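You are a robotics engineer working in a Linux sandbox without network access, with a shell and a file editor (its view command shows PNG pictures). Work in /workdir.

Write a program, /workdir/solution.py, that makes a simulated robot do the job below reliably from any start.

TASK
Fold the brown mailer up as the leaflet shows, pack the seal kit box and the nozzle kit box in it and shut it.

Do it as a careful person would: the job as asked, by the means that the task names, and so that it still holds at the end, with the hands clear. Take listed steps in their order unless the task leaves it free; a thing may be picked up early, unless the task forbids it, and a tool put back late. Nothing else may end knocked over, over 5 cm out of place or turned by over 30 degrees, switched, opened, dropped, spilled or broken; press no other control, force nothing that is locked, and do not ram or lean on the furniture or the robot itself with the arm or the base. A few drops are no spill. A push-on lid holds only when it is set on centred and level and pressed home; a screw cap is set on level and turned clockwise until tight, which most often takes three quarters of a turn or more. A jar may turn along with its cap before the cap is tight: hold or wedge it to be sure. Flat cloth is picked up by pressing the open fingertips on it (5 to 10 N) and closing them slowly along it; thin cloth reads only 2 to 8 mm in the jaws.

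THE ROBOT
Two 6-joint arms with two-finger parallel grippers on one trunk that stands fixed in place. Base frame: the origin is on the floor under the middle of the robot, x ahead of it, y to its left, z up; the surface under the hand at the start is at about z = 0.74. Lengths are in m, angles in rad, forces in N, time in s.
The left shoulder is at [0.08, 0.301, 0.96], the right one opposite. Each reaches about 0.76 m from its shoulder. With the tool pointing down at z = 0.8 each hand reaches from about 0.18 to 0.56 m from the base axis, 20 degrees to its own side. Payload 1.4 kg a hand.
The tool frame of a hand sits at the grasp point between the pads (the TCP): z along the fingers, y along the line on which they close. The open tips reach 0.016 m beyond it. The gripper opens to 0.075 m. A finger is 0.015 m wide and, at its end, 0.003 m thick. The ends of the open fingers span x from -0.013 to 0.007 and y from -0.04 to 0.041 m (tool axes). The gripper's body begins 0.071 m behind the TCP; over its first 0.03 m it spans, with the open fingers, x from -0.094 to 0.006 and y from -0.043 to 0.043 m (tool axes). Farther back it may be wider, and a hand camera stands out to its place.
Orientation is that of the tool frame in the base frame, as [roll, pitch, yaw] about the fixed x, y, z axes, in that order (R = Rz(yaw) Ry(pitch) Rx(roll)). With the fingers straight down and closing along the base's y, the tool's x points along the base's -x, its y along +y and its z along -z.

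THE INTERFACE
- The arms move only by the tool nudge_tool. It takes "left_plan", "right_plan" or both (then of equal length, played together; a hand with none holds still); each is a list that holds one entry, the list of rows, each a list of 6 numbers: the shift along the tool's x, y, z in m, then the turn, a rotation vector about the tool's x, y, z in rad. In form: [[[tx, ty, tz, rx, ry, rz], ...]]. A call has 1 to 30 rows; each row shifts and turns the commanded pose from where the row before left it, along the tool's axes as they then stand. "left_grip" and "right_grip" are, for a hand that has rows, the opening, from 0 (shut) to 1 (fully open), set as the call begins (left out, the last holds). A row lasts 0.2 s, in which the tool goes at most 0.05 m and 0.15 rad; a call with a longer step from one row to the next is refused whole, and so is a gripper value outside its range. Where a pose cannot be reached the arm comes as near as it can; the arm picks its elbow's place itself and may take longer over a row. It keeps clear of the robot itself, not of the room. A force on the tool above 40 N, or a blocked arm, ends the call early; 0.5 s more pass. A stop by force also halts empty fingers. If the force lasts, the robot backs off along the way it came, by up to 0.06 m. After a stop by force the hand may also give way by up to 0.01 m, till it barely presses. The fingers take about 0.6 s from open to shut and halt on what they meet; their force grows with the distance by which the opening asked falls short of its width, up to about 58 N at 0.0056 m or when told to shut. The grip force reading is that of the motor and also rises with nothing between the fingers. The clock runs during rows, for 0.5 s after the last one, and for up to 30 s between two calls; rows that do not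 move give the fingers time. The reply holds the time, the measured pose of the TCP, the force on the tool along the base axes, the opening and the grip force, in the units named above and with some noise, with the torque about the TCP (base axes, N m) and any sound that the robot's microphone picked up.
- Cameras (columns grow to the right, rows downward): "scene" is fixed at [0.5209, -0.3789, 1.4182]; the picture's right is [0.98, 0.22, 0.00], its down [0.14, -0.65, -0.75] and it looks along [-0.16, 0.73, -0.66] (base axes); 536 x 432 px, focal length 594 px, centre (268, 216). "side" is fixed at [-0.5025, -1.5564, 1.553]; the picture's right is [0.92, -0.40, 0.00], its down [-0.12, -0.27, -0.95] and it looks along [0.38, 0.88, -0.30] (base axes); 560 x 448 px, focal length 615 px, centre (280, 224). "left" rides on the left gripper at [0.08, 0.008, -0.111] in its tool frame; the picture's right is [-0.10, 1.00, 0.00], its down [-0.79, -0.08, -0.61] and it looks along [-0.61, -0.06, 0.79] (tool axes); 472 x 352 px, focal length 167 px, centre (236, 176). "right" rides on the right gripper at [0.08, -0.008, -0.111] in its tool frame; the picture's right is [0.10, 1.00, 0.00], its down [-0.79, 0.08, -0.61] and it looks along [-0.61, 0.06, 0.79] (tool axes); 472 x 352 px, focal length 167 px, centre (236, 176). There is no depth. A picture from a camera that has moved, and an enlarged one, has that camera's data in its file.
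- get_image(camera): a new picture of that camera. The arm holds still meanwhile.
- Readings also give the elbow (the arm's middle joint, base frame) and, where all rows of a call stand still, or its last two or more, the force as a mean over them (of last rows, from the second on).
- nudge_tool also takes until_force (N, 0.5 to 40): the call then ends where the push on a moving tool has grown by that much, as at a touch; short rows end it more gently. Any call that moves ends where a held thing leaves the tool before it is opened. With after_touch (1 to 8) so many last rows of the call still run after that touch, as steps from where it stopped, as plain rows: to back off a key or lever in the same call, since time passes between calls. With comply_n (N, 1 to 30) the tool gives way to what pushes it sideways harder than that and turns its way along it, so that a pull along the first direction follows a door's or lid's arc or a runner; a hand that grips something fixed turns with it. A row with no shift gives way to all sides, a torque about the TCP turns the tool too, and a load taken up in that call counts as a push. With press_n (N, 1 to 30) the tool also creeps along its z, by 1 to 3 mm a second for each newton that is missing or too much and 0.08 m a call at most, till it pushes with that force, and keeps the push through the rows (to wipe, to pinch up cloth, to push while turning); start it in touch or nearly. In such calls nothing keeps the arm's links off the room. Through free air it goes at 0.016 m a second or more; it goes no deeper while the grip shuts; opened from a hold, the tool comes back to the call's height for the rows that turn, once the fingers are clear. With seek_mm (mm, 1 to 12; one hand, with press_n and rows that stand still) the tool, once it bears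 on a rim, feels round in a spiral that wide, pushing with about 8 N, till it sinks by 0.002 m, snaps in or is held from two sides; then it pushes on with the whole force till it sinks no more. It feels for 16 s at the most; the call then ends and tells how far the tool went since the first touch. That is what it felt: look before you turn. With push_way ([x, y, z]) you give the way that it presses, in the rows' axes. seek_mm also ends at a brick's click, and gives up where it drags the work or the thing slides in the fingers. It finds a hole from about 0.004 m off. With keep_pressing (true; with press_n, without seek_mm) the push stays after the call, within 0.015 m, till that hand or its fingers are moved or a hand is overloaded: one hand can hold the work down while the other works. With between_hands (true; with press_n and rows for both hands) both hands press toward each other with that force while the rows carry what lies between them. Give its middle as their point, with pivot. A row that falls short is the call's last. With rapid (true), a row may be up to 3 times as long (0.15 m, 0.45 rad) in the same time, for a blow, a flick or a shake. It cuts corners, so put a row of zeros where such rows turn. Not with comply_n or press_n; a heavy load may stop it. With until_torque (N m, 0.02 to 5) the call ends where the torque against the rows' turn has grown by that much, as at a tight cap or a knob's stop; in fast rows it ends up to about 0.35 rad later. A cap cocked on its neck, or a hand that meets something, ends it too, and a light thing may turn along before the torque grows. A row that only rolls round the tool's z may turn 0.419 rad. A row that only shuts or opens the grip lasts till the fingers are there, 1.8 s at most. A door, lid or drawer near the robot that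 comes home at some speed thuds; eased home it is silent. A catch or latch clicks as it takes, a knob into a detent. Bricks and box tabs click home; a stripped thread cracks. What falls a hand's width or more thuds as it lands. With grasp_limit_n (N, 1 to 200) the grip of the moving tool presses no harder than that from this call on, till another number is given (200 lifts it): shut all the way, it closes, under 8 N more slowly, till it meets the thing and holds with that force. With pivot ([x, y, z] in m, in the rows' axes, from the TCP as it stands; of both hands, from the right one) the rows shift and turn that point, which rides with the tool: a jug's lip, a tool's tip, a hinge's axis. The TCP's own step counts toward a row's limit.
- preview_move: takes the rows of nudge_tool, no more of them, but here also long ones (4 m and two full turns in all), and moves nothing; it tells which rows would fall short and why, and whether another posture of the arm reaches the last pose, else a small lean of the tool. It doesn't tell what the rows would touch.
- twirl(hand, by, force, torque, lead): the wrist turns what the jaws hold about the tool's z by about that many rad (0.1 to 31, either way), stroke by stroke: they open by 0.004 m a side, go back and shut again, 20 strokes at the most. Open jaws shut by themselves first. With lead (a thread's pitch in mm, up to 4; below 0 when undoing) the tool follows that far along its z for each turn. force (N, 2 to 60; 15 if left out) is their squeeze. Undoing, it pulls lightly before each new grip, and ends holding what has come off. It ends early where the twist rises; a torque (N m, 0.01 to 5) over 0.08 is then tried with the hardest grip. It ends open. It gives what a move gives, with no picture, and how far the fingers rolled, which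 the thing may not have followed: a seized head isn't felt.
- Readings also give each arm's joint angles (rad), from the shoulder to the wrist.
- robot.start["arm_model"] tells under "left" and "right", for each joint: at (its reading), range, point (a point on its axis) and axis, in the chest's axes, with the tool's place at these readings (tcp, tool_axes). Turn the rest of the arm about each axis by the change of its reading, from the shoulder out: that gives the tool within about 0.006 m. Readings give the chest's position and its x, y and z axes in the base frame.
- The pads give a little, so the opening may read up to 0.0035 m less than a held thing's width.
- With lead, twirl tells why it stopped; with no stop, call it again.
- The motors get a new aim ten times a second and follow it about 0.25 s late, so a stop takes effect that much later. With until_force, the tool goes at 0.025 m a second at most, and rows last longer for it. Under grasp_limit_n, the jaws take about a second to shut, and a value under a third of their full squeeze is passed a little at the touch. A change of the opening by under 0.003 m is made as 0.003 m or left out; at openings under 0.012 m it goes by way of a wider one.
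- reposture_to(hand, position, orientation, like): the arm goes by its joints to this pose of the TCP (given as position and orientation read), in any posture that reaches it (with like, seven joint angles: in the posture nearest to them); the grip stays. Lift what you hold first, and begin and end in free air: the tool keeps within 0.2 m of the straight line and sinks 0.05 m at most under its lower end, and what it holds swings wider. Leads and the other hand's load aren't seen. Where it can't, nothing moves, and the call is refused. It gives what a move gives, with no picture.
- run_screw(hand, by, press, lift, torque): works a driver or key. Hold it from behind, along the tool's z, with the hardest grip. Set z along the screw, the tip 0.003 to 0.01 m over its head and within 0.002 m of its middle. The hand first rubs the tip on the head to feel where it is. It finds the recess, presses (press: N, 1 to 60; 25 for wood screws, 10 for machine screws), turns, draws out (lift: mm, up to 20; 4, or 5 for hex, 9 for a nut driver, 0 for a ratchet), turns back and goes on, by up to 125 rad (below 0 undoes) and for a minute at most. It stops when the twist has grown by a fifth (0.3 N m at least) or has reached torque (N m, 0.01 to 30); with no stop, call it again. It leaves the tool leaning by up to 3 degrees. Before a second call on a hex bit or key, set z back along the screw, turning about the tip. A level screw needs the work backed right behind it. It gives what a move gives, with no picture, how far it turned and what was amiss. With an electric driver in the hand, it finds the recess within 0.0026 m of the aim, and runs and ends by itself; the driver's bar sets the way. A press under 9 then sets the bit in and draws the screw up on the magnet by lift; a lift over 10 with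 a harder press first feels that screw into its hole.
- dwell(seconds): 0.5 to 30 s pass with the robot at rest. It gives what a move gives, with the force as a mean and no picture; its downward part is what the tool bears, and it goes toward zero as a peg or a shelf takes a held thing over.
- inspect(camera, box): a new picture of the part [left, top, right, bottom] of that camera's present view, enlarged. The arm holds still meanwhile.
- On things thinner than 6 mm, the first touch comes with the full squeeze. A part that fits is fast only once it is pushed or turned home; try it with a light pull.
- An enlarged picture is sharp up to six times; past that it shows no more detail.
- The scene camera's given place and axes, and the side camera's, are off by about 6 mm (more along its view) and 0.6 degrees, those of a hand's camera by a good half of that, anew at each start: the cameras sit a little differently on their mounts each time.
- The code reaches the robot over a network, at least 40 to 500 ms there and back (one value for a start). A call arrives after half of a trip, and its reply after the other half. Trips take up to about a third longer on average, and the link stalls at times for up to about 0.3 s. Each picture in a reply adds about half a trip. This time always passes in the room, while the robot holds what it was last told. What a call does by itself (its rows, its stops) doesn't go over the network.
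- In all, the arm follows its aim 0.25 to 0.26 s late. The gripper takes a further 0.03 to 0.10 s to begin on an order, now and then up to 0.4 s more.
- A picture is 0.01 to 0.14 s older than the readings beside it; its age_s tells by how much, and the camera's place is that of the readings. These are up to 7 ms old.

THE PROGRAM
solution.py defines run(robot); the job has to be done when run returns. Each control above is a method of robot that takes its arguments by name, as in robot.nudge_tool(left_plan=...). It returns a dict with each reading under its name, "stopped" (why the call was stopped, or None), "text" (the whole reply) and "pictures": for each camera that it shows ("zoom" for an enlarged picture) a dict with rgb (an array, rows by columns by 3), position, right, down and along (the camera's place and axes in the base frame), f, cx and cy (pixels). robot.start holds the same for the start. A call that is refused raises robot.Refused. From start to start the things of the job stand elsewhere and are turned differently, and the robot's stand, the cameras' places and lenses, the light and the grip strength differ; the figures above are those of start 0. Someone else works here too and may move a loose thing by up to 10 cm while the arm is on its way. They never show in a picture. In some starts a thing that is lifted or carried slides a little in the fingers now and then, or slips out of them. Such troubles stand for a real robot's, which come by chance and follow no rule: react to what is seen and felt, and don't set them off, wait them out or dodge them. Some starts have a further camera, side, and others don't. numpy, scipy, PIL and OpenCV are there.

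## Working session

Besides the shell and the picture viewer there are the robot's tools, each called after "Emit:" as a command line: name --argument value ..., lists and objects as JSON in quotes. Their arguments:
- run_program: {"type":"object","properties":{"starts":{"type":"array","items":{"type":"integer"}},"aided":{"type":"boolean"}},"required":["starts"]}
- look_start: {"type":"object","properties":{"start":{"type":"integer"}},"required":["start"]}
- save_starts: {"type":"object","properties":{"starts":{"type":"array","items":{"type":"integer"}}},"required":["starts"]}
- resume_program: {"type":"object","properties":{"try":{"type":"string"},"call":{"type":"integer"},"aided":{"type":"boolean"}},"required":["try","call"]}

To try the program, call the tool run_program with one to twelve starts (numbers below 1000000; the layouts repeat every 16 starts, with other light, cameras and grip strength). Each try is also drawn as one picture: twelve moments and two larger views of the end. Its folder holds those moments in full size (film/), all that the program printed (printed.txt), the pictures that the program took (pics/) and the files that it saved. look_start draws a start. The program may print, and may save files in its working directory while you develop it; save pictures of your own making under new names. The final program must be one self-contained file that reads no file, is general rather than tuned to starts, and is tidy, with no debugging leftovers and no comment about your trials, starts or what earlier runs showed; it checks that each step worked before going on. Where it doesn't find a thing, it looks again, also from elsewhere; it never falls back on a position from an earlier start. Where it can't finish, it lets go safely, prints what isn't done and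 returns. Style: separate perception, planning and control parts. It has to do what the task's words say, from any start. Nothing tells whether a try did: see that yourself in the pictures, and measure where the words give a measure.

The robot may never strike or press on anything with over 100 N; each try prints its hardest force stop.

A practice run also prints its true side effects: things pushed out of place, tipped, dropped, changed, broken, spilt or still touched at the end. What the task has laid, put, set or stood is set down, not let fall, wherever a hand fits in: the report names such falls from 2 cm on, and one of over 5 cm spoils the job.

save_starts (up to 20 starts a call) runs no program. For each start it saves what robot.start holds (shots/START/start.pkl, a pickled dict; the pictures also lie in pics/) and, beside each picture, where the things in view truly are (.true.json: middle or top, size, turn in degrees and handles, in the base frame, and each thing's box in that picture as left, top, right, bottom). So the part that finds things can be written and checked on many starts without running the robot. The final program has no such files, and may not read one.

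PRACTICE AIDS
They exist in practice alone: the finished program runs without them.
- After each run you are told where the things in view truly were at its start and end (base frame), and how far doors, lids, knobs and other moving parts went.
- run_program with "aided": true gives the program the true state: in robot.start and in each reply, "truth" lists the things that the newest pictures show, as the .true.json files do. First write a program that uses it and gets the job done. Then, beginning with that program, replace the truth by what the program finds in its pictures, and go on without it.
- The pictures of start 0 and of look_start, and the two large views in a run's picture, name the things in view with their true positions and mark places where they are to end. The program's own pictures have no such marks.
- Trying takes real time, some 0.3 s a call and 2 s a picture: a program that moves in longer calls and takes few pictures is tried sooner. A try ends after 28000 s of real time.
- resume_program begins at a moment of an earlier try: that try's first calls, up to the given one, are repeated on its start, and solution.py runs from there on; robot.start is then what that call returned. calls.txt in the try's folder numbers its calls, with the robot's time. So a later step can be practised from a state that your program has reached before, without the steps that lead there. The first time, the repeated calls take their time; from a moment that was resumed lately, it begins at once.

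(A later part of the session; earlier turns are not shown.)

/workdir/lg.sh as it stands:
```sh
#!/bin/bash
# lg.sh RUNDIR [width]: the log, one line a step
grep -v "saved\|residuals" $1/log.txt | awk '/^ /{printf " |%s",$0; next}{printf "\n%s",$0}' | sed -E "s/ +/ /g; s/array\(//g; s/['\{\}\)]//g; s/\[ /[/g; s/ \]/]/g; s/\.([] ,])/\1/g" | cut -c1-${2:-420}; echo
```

```bash
cd /workdir; ./lg.sh runs/071_start21 330 | tail -n +3
```

```text
survey took 55.98 sim 73.4
moved [0 0 0]
frame [4.8 0.6 0.4]
seal kit box error [-0.8 -2.7] 0.13
nozzle kit box error [0.6 -2.3] -0.87 | places 49 49 tried 1 rough 0.42 best 0.42 raising the front flap
MOVE [440.8 -168.4 -128.6] [440.8 -168.4 -128.6]
STEP raising the front flap right 0.4 spot=60.0 flip=-1.0 pitch=15.0 lean=51.0 | [57] rest 0 w0 69.3 w 61.1 R err[3.6 -3.4 -4.1] w61.1 | [62] rest 14 w0 67.0 w 57.5 R err[2.1 -1.9 -3.9] w57.5 | [67] rest 32 w0 41.8 w 2.5 R err[2.2 12.3 -20.7] w2.5 | look2 [76] t=105 ag=0.98/905 dM=[0.2 2.7 0.1] front=83 ERR [-0.1 -0.1 -0.9] | pl
MOVE [442.8 -170.3 -128.5] [360 -160 -140]
STEP moving the mailer right 0.1 x=-28.0 flip=1.0 pitch=0.0 | [84] part R err[-2.7 7 2.2] w2.7 | [85] part R err[-0.6 7.1 2.2] w2.7 | look3 [94] t=152 ag=0.99/857 dM=[-2.9 9.2 0.6] ERR [-0.7 -0.3 -0.7] 
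STEP raising the tuck flap right 0.1 spot=35.0 flip=1.0 pitch=0.0 lean=51.0 | [102] rest 0 w0 66.4 w 42.0 R err[-2.6 -5.4 -10.2] w42.0 
TROUBLE the tuck flap did not come up | [105] trouble R err[-1 0.2 0.6] w75.0 dM=[0.2 -2.6 0.4] tuck=6 | look4 [111] t=173 ag=0.99/852 dM=[-0.6 -2.8 -0.1] tuck=7 ERR [-0.1 -0.2 -0.8] 
STEP raising the tuck flap right 0.1 spot=35.0 flip=1.0 pitch=0.0 lean=51.0 | [118] rest 7 w0 64.9 w 52.9 R err[-2.5 3.1 -5.9] w52.9 | [123] rest 20 w0 56.5 w 49.8 R err[-1.6 -0.2 -3.8] w49.8 | [128] rest 39 w0 53.6 w 10.9 R err[-2 -5.9 -11.5] w10.9 | look5 [137] t=218 ag=0.99/832 dM=[-1.9 -12.8 -1.2] tuck=83 ERR [-0.9 -0.9 -0] 
STEP raising the back wall right 1.2 x=0.0 flip=1.0 pitch=-15.0 lean=0.0 | [149] farthest L err[-1.2 -2.2 -4] w0.0 R err[-1.4 -0.8 1.1] w2.1 | look6 [162] t=273 ag=0.96/823 dM=[1.7 -0.4 -0.7] back=82 lid=5 tuck=0 ERR [-0.7 -0.1 -0.7] 
STEP creasing the front wall right 0.4 spot=[60 -104] follow=0.0 | [175] held L err[-1.7 -4.5 -4.2] w0.0 R err[1 -0.1 -3.8] w0.0 | look7 [186] t=333 ag=0.96/820 dM=[0.9 1 0] front=88 lfe=-12 rfe=-4 ERR [-0.5 0.2 -0.7] 
STEP creasing the back wall right 1.3 spot=[60 104] follow=0.2 | [197] held L err[-1.4 -4.4 -4.7] w0.0 R err[2.3 -0.1 -4.3] w0.0 | look8 [207] t=376 ag=0.94/798 dM=[0.1 -0.2 -0.3] front=86 back=88 lbe=-10 rbe=-12 ERR [-0.5 -0 0.1] | places 1555 39 tried 7 rough 9.87 best 16.39 rolling in the right side wall
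MOVE [358.1 -153.7 -141.6] [440 -180 -100]
STEP moving the mailer right 0.1 x=-28.0 flip=1.0 pitch=0.0 | [216] part R err[-3 -3.2 0.2] w2.7 | [217] part R err[-2.4 -3.2 0.3] w2.7 | look9 [227] t=431 ag=0.93/895 dM=[-1 1.4 0.1] back=84 rfe=-11 ERR [-0.1 -0.4 -0.3] 
STEP folding the left back ear left 2.8 spot=[-122 63] follow=0.0 | [237] held L err[0.9 6.3 8.6] w0.0 R err[3.5 -1 -3.4] w0.0 | look10 [247] t=471 ag=0.94/894 dM=[-0.5 -0.2 0.2] back=73 lbe=90 ERR [-0.8 0.4 -0.1] 
STEP folding the right back ear right 1.3 spot=[122 63] follow=0.2 | [256] held L err[-3.1 -1.6 -4.1] w0.0 R err[-2.4 5.5 1.8] w0.0 | look11 [266] t=508 ag=0.93/869 dM=[0.8 -1.2 -0.7] back=76 rbe=97 ERR [-0.1 0.2 -0.8] 
STEP folding the right front ear right 0.9 spot=[122 -63] follow=0.0 | [275] held L err[-3.6 -2.4 -4.2] w0.0 R err[-2.9 -9.8 -4.1] w0.0 | look12 [285] t=544 ag=0.93/835 dM=[0.1 0.3 0.1] front=80 rfe=96 ERR [-0 0.5 -0.6] 
STEP folding the left front ear left 0.7 spot=[-122 -63] follow=0.0 | [294] held L err[3.9 -7.2 0.2] w0.0 R err[1 -1.6 -3] w0.0 | look13 [305] t=586 ag=0.93/827 dM=[0.1 -0.1 0] lfe=97 ERR [0.1 0.4 -0.6] 
STEP raising the left side wall right 0.9 x=-28.0 flip=1.0 pitch=-30.0 | [314] part R err[-2.2 0.7 2.6] w2.7 | [315] part R err[-3 1.5 0.1] w2.7 | look14 [324] t=617 ag=0.96/881 dM=[-3.6 4.1 0.6] front=88 lo=21 ERR [-0.4 -0.1 -0.4] 
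STEP raising the right side wall right 0.1 x=-28.0 flip=1.0 pitch=0.0 | [331] part R err[-1.8 2.6 -0.3] w2.5 | [332] part R err[-2.3 1.3 21.6] w2.5 | look15 [340] t=647 ag=0.95/883 dM=[27 5.6 -0] ERR [-0.2 -0.2 -0.1] 
STEP raising the right side wall right 0.1 x=-28.0 flip=1.0 pitch=0.0 | [347] part R err[-0.6 0.9 1] w2.7 | [348] part R err[-1.6 1.2 2.1] w2.7 | look16 [356] t=677 ag=0.95/879 dM=[-0.2 4.4 0.2] ro=22 ERR [-0.4 -0.1 -0.3] 
STEP standing the back wall upright right 0.2 x=-119.0 flip=-1.0 pitch=-45.0 | [362] upright R err[-1.7 -1 1.3] w2.1 | look17 [371] t=701 ag=0.96/903 dM=[-2.1 4.4 2] back=89 ERR [-0.6 -0.1 -0.3] 
STEP rolling in the left side wall left 3.8 y=6.0 flip=-1.0 pitch=-35.0 | [389] 55 L err[5.9 -1.1 8.7] w75.0 R err[-0.9 0.3 -0.6] w2.7 | [393] 120 L err[1.1 7.9 15.9] w51.0 R err[-0.7 0.4 -0.6] w2.7 | [396] 160 L err[2.6 10.4 22] w29.0 R err[-0.7 0.4 -0.6] w2.7 | [400] pinched L err[7.3 10.8 20.9] w19.3 R err[-0.6 0.5 -0.7] w2.7
TROUBLE a move ended early: stopped in row 2 (left hand: the force on the tool passed its limit at 40 N (the readings are from after the stop; the commanded pose is now the measured one | [414] trouble L err[0 0 0] w30.0 R err[0 0 0] w21.8 dM=[-12.4 -3.7 1.3] lfe=90 lo=90 lt=82 li=97 | look18 [422] t=782 ag=0.10/78 dM=[-29.6 -54
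STEP locking the left side wall left 0.1 at=[2.6 2.3 0] | [436] pressed L err[-6.2 -8.4 -5.1] w0.0 | look20 [442] t=811 ag=0.92/773 dM=[-0.2 0.1 -0] lfe=90 lt=108 li=80 ERR [0 0.7 -0.1] lt+15 li-7
STEP rolling in the right side wall right 5.1 y=9.0 flip=1.0 pitch=-35.0 | [462] 55 L err[-6.5 -3.8 -0.3] w2.7 R err[-4.3 1.9 6.9] w75.0 | [466] 120 L err[-6.6 -3.5 -0.1] w2.7 R err[1.6 8 5.9] w49.3 | [469] 160 L err[-6.8 -3.5 -0.1] w2.7 R err[-0.7 8.1 9.4] w30.0 | [473] pinched L err[-7 -3.4 -0.2] w2.7 R err[-6.6 8.7 11.2] w21.
STEP locking the right side wall right 0.2 at=[2.6 2.3 0] | [497] pressed R err[2 -5.3 -4.9] w0.0 | look22 [504] t=918 ag=0.89/747 dM=[0.2 -0.1 0] rfe=90 rbe=90 ERR [0.1 0.7 -0.4] lt+15 | places 3570 3571 tried 21 rough 1.74 best 4.83 drawing the seal kit box nearer
MOVE [425.7 -54.1 -107.8] [425.7 -54.1 -107.8]
STEP drawing the seal kit box nearer right 2.8 at=[-6 -2.3 0] | fit_kit seal kit box [699.4 -13.4 29.5] [73.8 80.1] | fit_kit seal kit box [699.7 -13.9 29] [74 80.7] | [510] pressed R err[5.1 -2.2 -3.9] w0.0 dM=[0 -0.8 0.2] lt=93 li=87 ri=92 | [513] dragged R err[2.5 0.2 -3.4] w0.0 dM=[0.6 -0.7 0.2] li=87 rt=87 ri=92 | look24 [5
MOVE [425.6 -54.2 -107.8] [460 -60 -140]
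STEP moving the mailer right 0.1 x=28.0 flip=1.0 pitch=0.0 | check 0.82 288 [0.5 -0.2 0.2] | [529] part R err[-1.1 -0.8 1] w2.7 | [530] part R err[-1.2 -2.1 0.9] w2.7 | look26 [540] t=1002 ag=0.95/739 dM=[-2.9 0.3 -0.1] front=87 ERR [-0.4 1.5 -0.6] front-4 rt+25
STEP packing the seal kit box right 4.5 | fit_kit seal kit box [524 -250.3 29.5] [81.4 0 97] | fit_kit seal kit box [524.7 -250.5 29] [80.8 98.4] | [548] grasped R err[1.6 0 -1.3] w47.7 dM=[0.9 -1.8 0.5] li=87 rt=87 ri=92 | [553] over R err[1.2 -0.6 -0.4] w47.7 dM=[0.7 -1.6 0.3] front=91 lt=92 li=87 rt=87 ri=92 | [557] placed R 
MOVE [462.8 -57.9 -140.2] [462.8 -57.9 -140.2]
STEP packing the nozzle kit box right 2.9 | fit_kit nozzle kit box [401.8 -496.6 47.5] [22.5 95.9] | fit_kit nozzle kit box [401.1 -495.9 48.5] [97.1] | [575] grasped R err[0.5 0.5 0.6] w41.6 dM=[0.7 -1.7 0.4] front=89 | [580] over R err[-0.6 0.4 2.5] w41.6 dM=[0.7 -1.9 0.3] front=89 lt=92 li=87 rt=87 ri=92 | [584] placed R err[
MOVE [462.7 -57.8 -140.2] [460 -80 -110]
STEP moving the mailer right 0.1 x=28.0 flip=1.0 pitch=0.0 | [603] part R err[0.6 -5.3 3.9] w2.7 | [604] part R err[1.7 -6 4.1] w2.7 | look33 [613] t=1113 ag=0.93/779 dM=[-1.9 2.2 0.1] ERR [0.3 1.5 -0.2] lt+16
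STEP folding the left wing left 0.7 spot=[-119 156] follow=0.0 | [627] held L err[-3.6 2.4 3.5] w0.0 R err[1.8 -0.4 2] w2.7 | look34 [638] t=1175 ag=0.93/772 dM=[-0.3 0.7 0.1] lid=2 lw=89 ERR [0.2 1.4 -0.3] lt+16
STEP folding the right wing right 1.5 spot=[119 156] follow=0.0 | [652] held L err[-4.7 -3.7 -1.3] w2.7 R err[2.5 8.8 6.3] w0.0 | look35 [663] t=1242 ag=0.94/793 dM=[0.4 -2.2 -0.3] tuck=-6 rw=97 ERR [-0.1 1.1 -0.5] lt+16 | places 3618 2490 tried 1 rough 0.33 best 0.42 shutting the lid
MOVE [461.2 -78.5 -110.1] [461.2 -78.5 -110.1]
STEP shutting the lid right 0.4 x=0.0 flip=-1.0 pitch=10.0 | [669] [2 -6] R err[1.2 -0.2 5.8] w42.6 | [670] [6 18] R err[1.1 5.5 10.4] w55.2 | [671] [7 36] R err[1.6 3.2 9.1] w55.4 | [672] [8 55] R err[2 1.1 4.3] w55.4 | [673] [11 72] R err[2.7 1.1 4.1] w55.4 | [674] [14 88] R err[2.7 -0.9 1.7] w55.4 | [675] [17 103] R err[2.9 -
STEP shutting the lid right 0.3 x=0.0 flip=-1.0 pitch=10.0 | [698] [54 66] R err[0.6 0.8 4.7] w56.1 | [699] [11 72] R err[5.5 -8.3 -13.6] w56.1 | [700] [14 88] R err[5.5 -8.1 -11.2] w56.1 | [701] [17 103] R err[3.8 -5.1 -9.4] w52.9 | [702] [20 114] R err[1.2 0.4 -10.6] w44.9 | [703] [25 122] R err[4.2 -6.8 -15.6] w39.9 | [704] [
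STEP shutting the lid right 0.3 x=0.0 flip=-1.0 pitch=10.0 | [724] [55 61] R err[-0.2 1 5.9] w55.9 | [725] [11 72] R err[5.5 -7.8 -12.4] w55.9 | [726] [14 88] R err[5.7 -8.6 -11.4] w55.9 | [727] [17 103] R err[2.7 -4.3 -8.1] w52.9 | [728] [20 114] R err[0.9 1.3 -9.5] w44.9 | [729] [25 122] R err[4.2 -7.6 -16.1] w40.9 | [730] [35
STEP shutting the lid right 0.3 x=0.0 flip=-1.0 pitch=10.0 | [750] [55 59] R err[-0.5 0.6 4.8] w55.9 | [751] [11 72] R err[4.9 -7.9 -12.2] w55.9 | [752] [14 88] R err[4.2 -8.4 -10.4] w55.9 | [753] [17 103] R err[3.2 -5 -9.2] w52.7 | [754] [20 114] R err[0.4 0.3 -9.4] w44.7 | [755] [25 122] R err[3.5 -7.4 -15.2] w40.7 | [756] [35
STEP shutting the lid right 0.3 x=0.0 flip=-1.0 pitch=10.0 | [776] [55 58] R err[0.6 0.2 4.8] w55.9 | [777] [11 72] R err[5.5 -8.4 -13.4] w55.9 | [778] [14 88] R err[5.3 -8.8 -11.1] w55.9 | [779] [17 103] R err[3.2 -4.8 -9.5] w55.9 | [780] [20 114] R err[1 1.3 -9.2] w45.8 | [781] [25 122] R err[4.4 -8 -14.6] w40.7 | [782] [35 12
STEP shutting the lid right 0.3 x=0.0 flip=-1.0 pitch=10.0 | [803] [55 58] R err[-0.4 0.7 3.5] w55.6 | [804] [11 72] R err[4.9 -9.2 -12.6] w55.6 | [805] [14 88] R err[5.3 -8.8 -11] w55.6 | [806] [17 103] R err[3.4 -5 -8.9] w55.6 | [807] [20 114] R err[0.9 0.4 -8.9] w45.8 | [808] [25 122] R err[3.8 -8.4 -13.7] w40.7 | [809] [35 1
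ABORT shutting the lid did not work
took 1480.25
```

View /workdir/runs/071_start21/film.png

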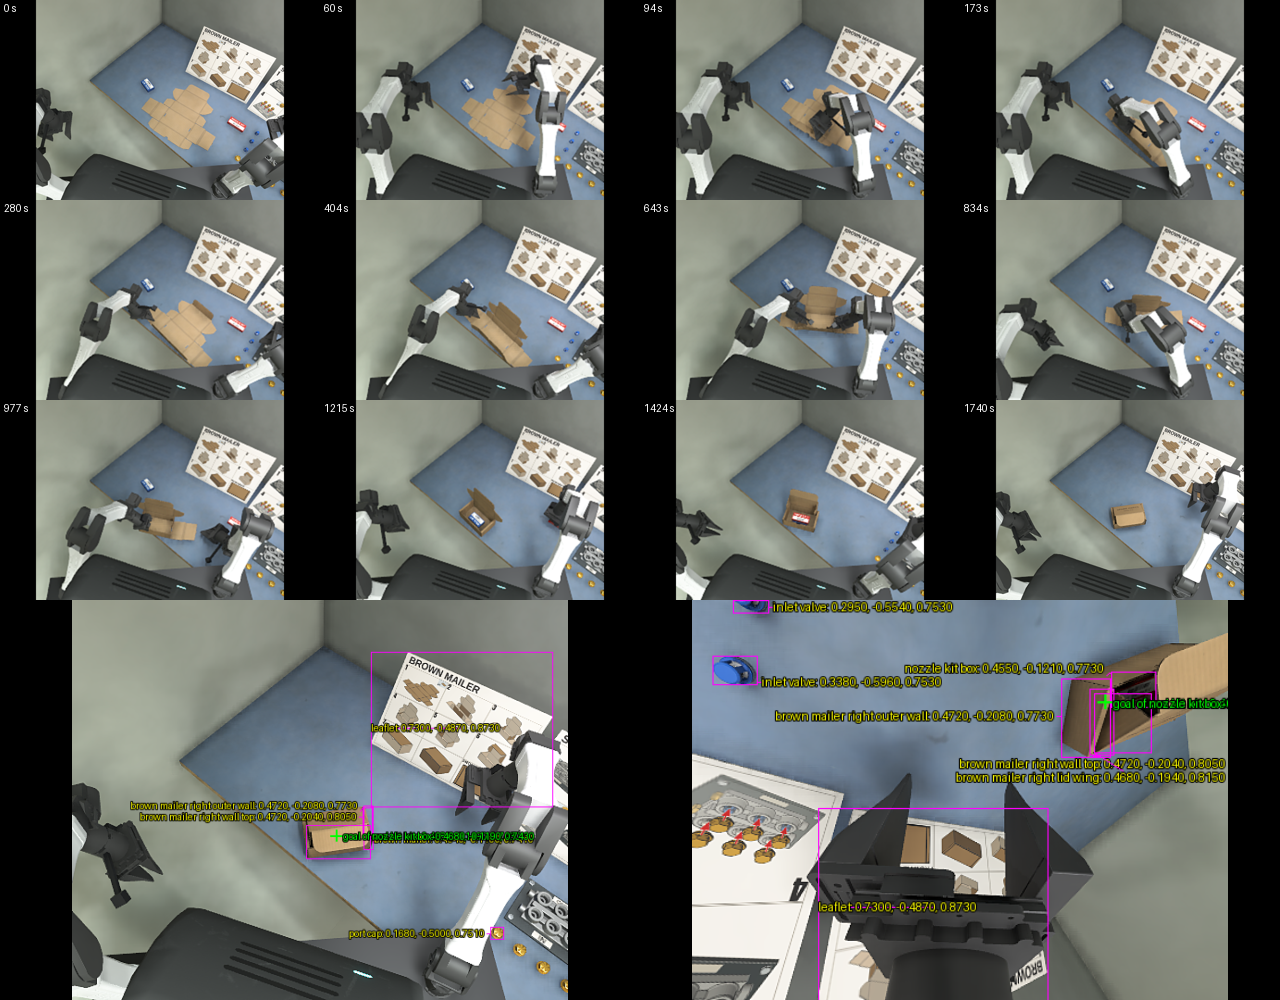

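```bash
cd /workdir; grep -A12 "STEP rolling in the left" runs/071_start21/log.txt | tail -n 7 | cut -c1-200; grep "look1[89]\|look21" runs/071_start21/log.txt; grep -A22 -m1 "STEP shutting" runs/071_start21/log.txt | cut -c1-100| tr -s ' '; echo ==16; ./lg.sh runs/071_start16 500 | grep -A9 "STEP rolling"; echo ==24;  ./lg.sh runs/071_start24 300 | head -n 16 | tail -n +5
```

```text
   ! 413 heard: click | stopped in row 2 (left hand): the force on the tool passed its limit at 40 N (the readings are from after the stop); the commanded pose is now the measured one
TROUBLE a move ended early: stopped in row 2 (left hand): the force on the tool passed its limit at 40 N (the readings are from after the stop); the commanded pose is now the measured one
   [414] trouble L err[0. 0. 0.] w30.0 R err[0. 0. 0.] w21.8 dM=[-12.4  -3.7   1.3] lfe=90 lo=90 lt=82 li=97
   look18 [422] t=782 ag=0.10/78 dM=[-29.6 -54.4  -1.3] lo=24 lt=-18 li=-9 ERR [113.2  12.9   9. ] lfe+5 lo-66 lt-103
   look19 [430] t=797 ag=0.93/767 dM=[ 0.4 -0.3  0.1] lo=90 lt=111 li=77 ro=19 rt=3 ri=-1 ERR [ 0.   0.9 -0.3] lfe+5 lt+26 li-18
   saved 13 call 430
STEP locking the left side wall left 0.1 at=[2.6 2.3 0. ]
   look18 [422] t=782 ag=0.10/78 dM=[-29.6 -54.4  -1.3] lo=24 lt=-18 li=-9 ERR [113.2  12.9   9. ] lfe+5 lo-66 lt-103
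   look19 [430] t=797 ag=0.93/767 dM=[ 0.4 -0.3  0.1] lo=90 lt=111 li=77 ro=19 rt=3 ri=-1 ERR [ 0.   0.9 -0.3] lfe+5 lt+26 li-18
   look21 [490] t=899 ag=0.88/732 dM=[-0.9 -2.5  0.2] ro=89 rt=111 ri=75 ERR [ 0.2  1.  -0.3] lt+15 li-7
STEP shutting the lid right 0.4 x=0.0 flip=-1.0 pitch=10.0
 [669] [ 2. -6.] R err[ 1.2 -0.2 5.8] w42.6 
 [670] [ 6 18] R err[ 1.1 5.5 10.4] w55.2 
 [671] [ 7 36] R err[1.6 3.2 9.1] w55.4 
 [672] [ 8 55] R err[2. 1.1 4.3] w55.4 
 [673] [11 72] R err[2.7 1.1 4.1] w55.4 
 [674] [14 88] R err[ 2.7 -0.9 1.7] w55.4 
 [675] [ 17 103] R err[ 2.9 -1.4 2.3] w55.4 
 [676] [ 20 114] R err[ 2.9 -3.1 1.4] w45.6 
 [677] [ 25 122] R err[ 1.8 -5.3 0.9] w40.7 
 [678] [ 35 122] R err[ 1.9 -4. -1.8] w40.7 
 [679] [ 45 122] R err[ 2.2 -4. -3.7] w40.1 
 [680] [ 55 122] R err[ 2.3 -3.9 -5.4] w39.9 
 [681] [ 63 122] R err[ 2.5 -3.4 -5.8] w39.9 
 [682] [ 64 102] R err[ 3.1 -5.5 -5.4] w56.1 
 [683] [ 66 101] R err[ 4.3 -6. -6.5] w75.0 
 [684] [78 96] R err[ 5.2 -5.3 -6.1] w75.0 
 [685] [92 88] R err[ 4.5 -5.4 -1.5] w75.0 
 look36 [692] t=1290 ag=0.93/732 dM=[12.5 1.5 10.2] lid=54 tuck=66 ERR [ 0.5 0.2 -0.4] lt+16
STEP shutting the lid right 0.3 x=0.0 flip=-1.0 pitch=10.0
 [698] [54. 66.] R err[0.6 0.8 4.7] w56.1 
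 [699] [11 72] R err[ 5.5 -8.3 -13.6] w56.1 
 [700] [14 88] R err[ 5.5 -8.1 -11.2] w56.1 
==16
STEP rolling in the left side wall left 2.3 y=-18.0 flip=-1.0 pitch=-20.0 | [415] 55 L err[2 -3 3.6] w74.9 R err[3.7 0.5 -4.2] w2.6 | [419] 120 L err[-0.6 1.3 4.4] w51.5 R err[3.8 0.8 -4] w2.6 | [422] 160 L err[-1.4 3.3 6] w27.6 R err[3.8 0.8 -4] w2.6 | ! 423 stopped in row 2 (left hand: the held thing left the tool; the commanded pose is now the measured one | [427] pinched L err[-0.5 2.1 2.6] w8.6 R err[4.1 1.3 -4.2] w2.6 | ! 437 heard: click | [437] clicks 1 L err[6.4 -2 -1.2] w14.3 | look19 
STEP locking the left side wall left 0.1 at=[2.6 2.3 0] | [449] pressed L err[-0.5 -8.9 -5.8] w0.0 | look20 [455] t=988 ag=0.98/726 dM=[-0.3 0.1 -0.1] lt=105 li=75 ERR [0.3 0.7 -0.1] lfe-10 lt+11 | places 3900 332 tried 59 rough 3.35 best inf rolling in the right side wall | places 3900 332 tried 59 rough 3.29 best inf rolling in the right side wall
ABORT there is no room for it
took 993.52

==24
frame [9.5 3.4 -0.3]
seal kit box error [-0.3 -2.3] 0.28
nozzle kit box error [-0.1 1.8] -0.22 | places 50 50 tried 1 rough 0.29 best 0.22 raising the front flap
MOVE [421.5 -57.6 -128.3] [421.5 -57.6 -128.3]
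STEP raising the front flap right 0.2 spot=40.0 flip=-1.0 pitch=10.0 lean=51.0 | [58] rest 0 w0 66.4 w 59.0 R err[0.6 -3.3 -5.6] w59.0 | [63] rest 14 w0 64.8 w 57.6 R err[1.4 -1.7 -4.7] w57.6 | [68] rest 32 w0 61.0 w 50.0 R err[0.9 -3.3 -3.8] w50.0 | ! 74 stopped in row 1 (right hand: the force on t
TROUBLE a move ended early: stopped in row 1 (right hand: the force on the tool passed its limit at 40 N (the readings are from after the stop; the commanded pose is now the measured one | [75] trouble R err[0 0 0] w39.4 dM=[-0.7 1.6 0] front=63 | look2 [82] t=103 ag=0.11/108 dM=[-17.5 44.5 7.3] fro
MOVE [469.7 -154.4 -82.2] [340 -40 -120]
STEP moving the mailer right 0.1 x=28.0 flip=1.0 pitch=0.0
TROUBLE the front wall is not in the right hand | [97] trouble R err[0.4 0.2 -2.5] w0.0 dM=[0.1 -0.5 -0.3] front=56 lt=0 li=0 | look4 [103] t=153 ag=0.97/821 dM=[-0.1 -0 0] front=57 ERR [-0 0.7 0.5] lt+5 li-6
STEP moving the mailer right 0.1 x=28.0 flip=1.0 pitch=0.0
TROUBLE the front wall is not in the right hand | [110] trouble R err[-1.1 -0.2 -1.3] w0.0 dM=[0.1 -0.5 -0.3] lt=0 li=0 | look5 [116] t=167 ag=0.97/822 dM=[-0.1 0.1 -0] ERR [-0.1 0.7 0.5] lt+5 li-6
STEP moving the mailer right 0.1 x=28.0 flip=1.0 pitch=0.0
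```

```bash
cd /workdir; echo ==27;  ./lg.sh runs/071_start27 620 | grep -A3 "STEP rolling in the left" ; ./lg.sh runs/071_start27 420 | grep -m3 -A1 "STEP drawing" | head -n 4; grep -c "STEP" runs/071_start27/log.txt; grep "STEP raising the .* side" -A3 runs/071_start{16,27}/log.txt | grep look | cut -c1-140
```

```text
==27
STEP rolling in the left side wall left 2.0 y=-12.0 flip=-1.0 pitch=-25.0 | [383] 55 L err[2 1.7 6.7] w75.0 R err[-0.5 -1.1 1.1] w2.8 | [387] 120 L err[-0.4 6.3 9.8] w48.4 R err[-0.3 -1.1 1.1] w2.8 | [390] 160 L err[1.7 9.4 12.6] w28.9 R err[-0 -1 1] w2.8 | ! 391 stopped in row 2 (left hand: the held thing left the tool; the commanded pose is now the measured one | ! 394 stopped in row 2 (left hand: the held thing left the tool; the commanded pose is now the measured one | ! 395 stopped in row 1 (left hand: the held thing left the tool; the commanded pose is now the measured one | ! 396 heard: click | [397] pinch
STEP locking the left side wall left 0.2 at=[-5.1 -2.3 0] | [414] pressed L err[0.4 -6.2 -8.4] w0.0 | look19 [420] t=798 ag=0.94/752 dM=[-0.3 0.1 -0.1] lt=120 li=65 ERR [-0.2 0.8 -0.1] lt+25
STEP rolling in the right side wall right 2.8 y=-12.0 flip=1.0 pitch=-25.0 | [440] 55 L err[-1.3 -2.2 -2] w2.8 R err[-1.4 -1.6 2.9] w75.0 | [444] 120 L err[-1.4 -2.2 -2] w2.8 R err[0.2 1.8 5] w49.1 | [447] 160 L err[-1.4 -2.2 -2] w2.8 R err[-1 5.2 8.5] w28.6 | [451] pinched L err[-1.2 -2.4 -2] w2.8 R err[-1.7 5.7 10.2] w8.8 | ! 461 heard: click | [461] clicks 1 R err[-4.3 -1.7 -1.8] w13.6 | look20 [467] t=882 ag=0.94/690 dM=[5.4 -5.4 -1.3] ro=90 rt=68 ri=105 ERR [-0.2 0.7 0] lt+26 rfe+6 rt-16 ri+10
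STEP locking the right side wall right 0.2 at=[-5.1 2.3 0] | [473] pressed R err[-1.7 -8.8 -7.7] w0.0 | look21 [479] t=899 ag=0.94/693 dM=[0.8 0.1 0.2] ERR [-0.4 0.7 0.3] lt+26 rfe+6 rt-26 ri+19 | places 4633 4633 tried 9 rough 0.0 best 4.23 drawing the seal kit box nearer
STEP drawing the seal kit box nearer left 4.2 at=[-6 2.3 0] | fit_kit seal kit box [640.4 132.4 56] [39.3 0] | fit_kit seal kit box [640.4 132.4 56] []
TROUBLE the seal kit box has been moved | [484] trouble L err[-0.4 0.7 0.9] w0.0 dM=[-0.2 -0.7 -0.1] lbe=89 lt=94 li=85 | look23 [490] t=918 ag=0.94/675 dM=[-0.1 0 -0] ERR [-0.3 0.7 0.2] lt+26 rfe+6 rt-26 | fit_kit seal kit box [640.4 132.4 52] [97.1 0] | fit_kit seal kit box [640.8 132.1 51.5] [97.3]
STEP drawing the seal kit box nearer left 4.2 at=[-6 2.3 0] | fit_kit seal kit box [640.8 132.1 55.5] [40.2 0] | fit_kit seal kit box [640.8 132.1 55.5] []
TROUBLE the seal kit box has been moved | [496] trouble L err[-1.3 -1.2 0.3] w0.0 dM=[-0.1 -0.7 -0.1] lbe=89 lt=94 li=85 | look26 [502] t=929 ag=0.94/675 dM=[0 0 0] ERR [-0.2 0.7 0.3] lt+26 rfe+6 rt-26 | fit_kit seal kit box [640.8 132.1 51.5] [97.3 0] | fit_kit seal kit box [640.8 132.1 51.5] [97.3]
26
runs/071_start16/log.txt-   look15 [341] t=778 ag=0.99/793 dM=[-0.7 -3.2  0.3] front=88 back=70 lo=25 ERR [ 0.2  0.3 -0.2] 
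runs/071_start16/log.txt-   look16 [361] t=816 ag=0.98/759 dM=[ 1.3 -4.5  0.4] ro=23 ri=0 ERR [ 0.5  0.3 -0. ] 
runs/071_start27/log.txt-   look15 [333] t=656 ag=0.96/775 dM=[2.  1.6 0.7] front=87 lo=23 ERR [0.  0.4 0.1] 
runs/071_start27/log.txt-   look16 [350] t=686 ag=0.96/784 dM=[-0.1  0.9  0.1] ro=22 ri=2 ERR [0.  0.3 0.1] 
```

```bash
cd /workdir; sed -n '/^class Router/,/^class Strokes/p' p/f_plan.py | head -n 75; sed -n '/^def clear_of_card/,/^def rough_cost/p' p/f_plan.py; grep -A8 -m1 "STEP raising the front" runs/071_start24/log.txt | cut -c1-150 | tail -n 6; sed -n '68,75p' runs/071_start24/calls.txt | cut -c1-150
```

```text
class Router:
    """Finds ways through free air for one arm while everything else stands still."""
    ROOM = 12

    def __init__(self, hand, opening, scene, other_arm, load=None):
        self.hand, self.opening, self.ground, self.other_arm = hand, opening, scene.ground, other_arm
        self.card, self.load = scene.points(), load
        self.random = np.random.default_rng(0)

    def clearance(self, q, stride=3):
        parts = arm_parts(self.hand, q, self.opening)
        room = [parts_distance(parts, self.card[::stride]) - BOARD / 2, room_clearance(parts, self.ground) + 8,
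                arm_gap(parts, self.other_arm) + 8, place_of(parts[2][1])[..., 2] - TABLE_Z,
                np.where(joint_margin(q) > .05, np.inf, -100)]
        if self.load:
            solid, grip = self.load
            places = parts[2][1] @ grip
            points = apply(places, solid.points)
            room += [solid.distance(places, self.card[::stride]), self.ground.clearance(points),
                     points[..., 2].min(-1) - TABLE_Z]
        return np.min(room, 0)

    def way_out(self, q, bends=2):
        """Corner points of the way from a tight place into free air that keeps the most room, in few straight pieces."""
        tool, steps = forward(self.hand, q), np.arange(0, 160, 6.0)
        here = self.clearance(q[None], 1)[0]
        if here > self.ROOM + 3:
            return [q]
        ways = vec(*[(0, 0, -1)] + [way for way in itertools.product((0, 1, -1), (0, 1, -1), (-3, -1.2, -.3)) if any(way[:2])])
        ways = np.vstack([unit(ways) @ tool[:3, :3].T, Z])
        paths = solve(self.hand, pose(ways[:, None] * steps[:, None]) @ tool)
        room = np.array([self.clearance(path, 1) for path in paths])
        least = np.minimum.accumulate(np.c_[room[:, 1], room[:, 1:]], 1)
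        score = np.minimum(least - here, 2) - .004 * steps - .1 * np.linalg.norm(ways - ways[0], axis=1)[:, None]
        usable = least > min(here - 1.5, 3)
        done = usable & (room > self.ROOM + 3)
        if done.any():
            return [q, paths.reshape(-1, 6)[np.where(done, score, -np.inf).argmax()]]
        usable[:, :2] = False
        if not bends or not usable.any():
            raise Trouble(f"the {self.hand} hand has no clear way in or out")
        return [q] + self.way_out(paths.reshape(-1, 6)[np.where(usable, score + room + .05 * steps, -np.inf).argmax()], bends - 1)

    @staticmethod
    def line(a, b):
        return np.linspace(a, b, int(np.abs((b - a) * (5, 5, 4, 3, 2.5, 1.2)).sum() * 6) + 2)

    def free(self, a, b):
        return self.clearance(self.line(a, b)).min() > self.ROOM

    def connect(self, start, goal):
        """Corner points of a way between two postures, found by growing a tree from each."""
        if self.free(start, goal):
            return [start, goal]
        trees = [[(start, None)], [(goal, None)]]
        for attempt in range(1200):
            aim = start + self.random.random() * (goal - start) + self.random.normal(0, .25 + attempt / 1500, 6)
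            ends = []
            for tree in trees[::1 if attempt % 2 else -1]:
                near = min(tree, key=lambda node: np.abs(node[0] - aim).sum())
                line = self.line(near[0], aim)
                reached = np.argmin(np.r_[self.clearance(line)[1:] > self.ROOM, False])
                if not reached:
                    break
                tree.append((line[reached], near))
                ends.append(line[reached])
                aim = ends[0]
            if len(ends) == 2 and np.allclose(*ends):
                return self.shorten(self.branch(trees[0][-1])[::-1] + self.branch(trees[1][-1])[1:])
        raise Trouble(f"the {self.hand} arm has no clear way")

    @staticmethod
    def branch(node):
        return [node[0]] + (Router.branch(node[1]) if node[1] else [])

def clear_of_card(strokes):
    """The candidates whose hand touches the card only where it should."""
    room = np.full(len(strokes), np.inf)
    for station in np.argsort(-np.abs(np.arange(len(strokes.states)) - len(strokes.states) / 2)):
        alive = np.flatnonzero(room >= 1)
        state = strokes.states[station]
        others = [name for name in PANELS if name not in strokes.touched + strokes.held]
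        apart_from, touched, everything = card_points(state, others), card_points(state, strokes.touched), card_points(state)[::3]
        for some in np.array_split(alive, len(alive) // 200 + 1) if len(alive) else ():
            tools = strokes.tools[some, station]
            fingers = finger_parts(tools, strokes.openings[some, station])
            tips = cKDTree(np.vstack([place_of(places) for _, places in fingers]))
            near = np.vstack([apart_from[tips.query(apart_from, distance_upper_bound=125)[0] < 125],
                              touched[tips.query(touched)[0] > 18]])
            room[some] = np.min([room[some], parts_distance(fingers, near) - BOARD / 2,
                                 (PALM.distance(tools, everything) - BOARD / 2) * .6 - 1], 0)
    return strokes.keep(room, 1, 8, 3)


def within_reach(strokes, hand, mailer):
    margin = joint_margin(solve(hand, mailer @ strokes.tools)).min(1)
    return strokes.keep(margin, .08, .3, 1.5)


def clear_of_room(strokes, hand, scene):
    parts = arm_parts(hand, solve(hand, scene.mailer @ strokes.tools), strokes.openings)
    return strokes.keep(room_clearance(parts, scene.ground).min(1), 0, 15, 1.5)


def arm_clear_of_card(strokes, hand, scene):
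    room = np.full(len(strokes), np.inf)
    for station, state in enumerate(strokes.states):
        parts = arm_parts(hand, solve(hand, scene.mailer @ strokes.tools[:, station]), 0.0)
        room = np.minimum(room, parts_distance(parts[3:], apply(scene.mailer, card_points(state)[::7])))
    return strokes.keep(room, 8, 20, 1)


def feasible(strokes, hand, scene):
    """The candidates that this arm can make, cheapest first."""
    strokes = clear_of_room(within_reach(strokes, hand, scene.mailer).thinned(300), hand, scene)
    return arm_clear_of_card(strokes, hand, scene).best(300)


def rough_cost(strokes, hand, places, ground):
   [68] rest 32 w0 61.0 w 50.0 R err[ 0.9 -3.3 -3.8] w50.0 
   ! 74 stopped in row 1 (right hand): the force on the tool passed its limit at 40 N (the readings are from after the stop); the commanded pose is no
TROUBLE a move ended early: stopped in row 1 (right hand): the force on the tool passed its limit at 40 N (the readings are from after the stop); the 
   [75] trouble R err[0. 0. 0.] w39.4 dM=[-0.7  1.6  0. ] front=63
   look2 [82] t=103 ag=0.11/108 dM=[-17.5  44.5   7.3] front=130 tuck=-2 ERR [-82.7   9.4 -38.7] front+69
   look3 [90] t=114 ag=0.97/851 dM=[-0.4 -0.2  0. ] front=62 tuck=1 lt=5 li=-6 ERR [0.  0.7 0.4] lt+5 li-6
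68 119.1 s nudge_tool
69 120.9 s nudge_tool
70 122.4 s nudge_tool
71 124.3 s nudge_tool
72 126.8 s nudge_tool
73 128.8 s nudge_tool
74 129.6 s nudge_tool
75 129.8 s inspect
```

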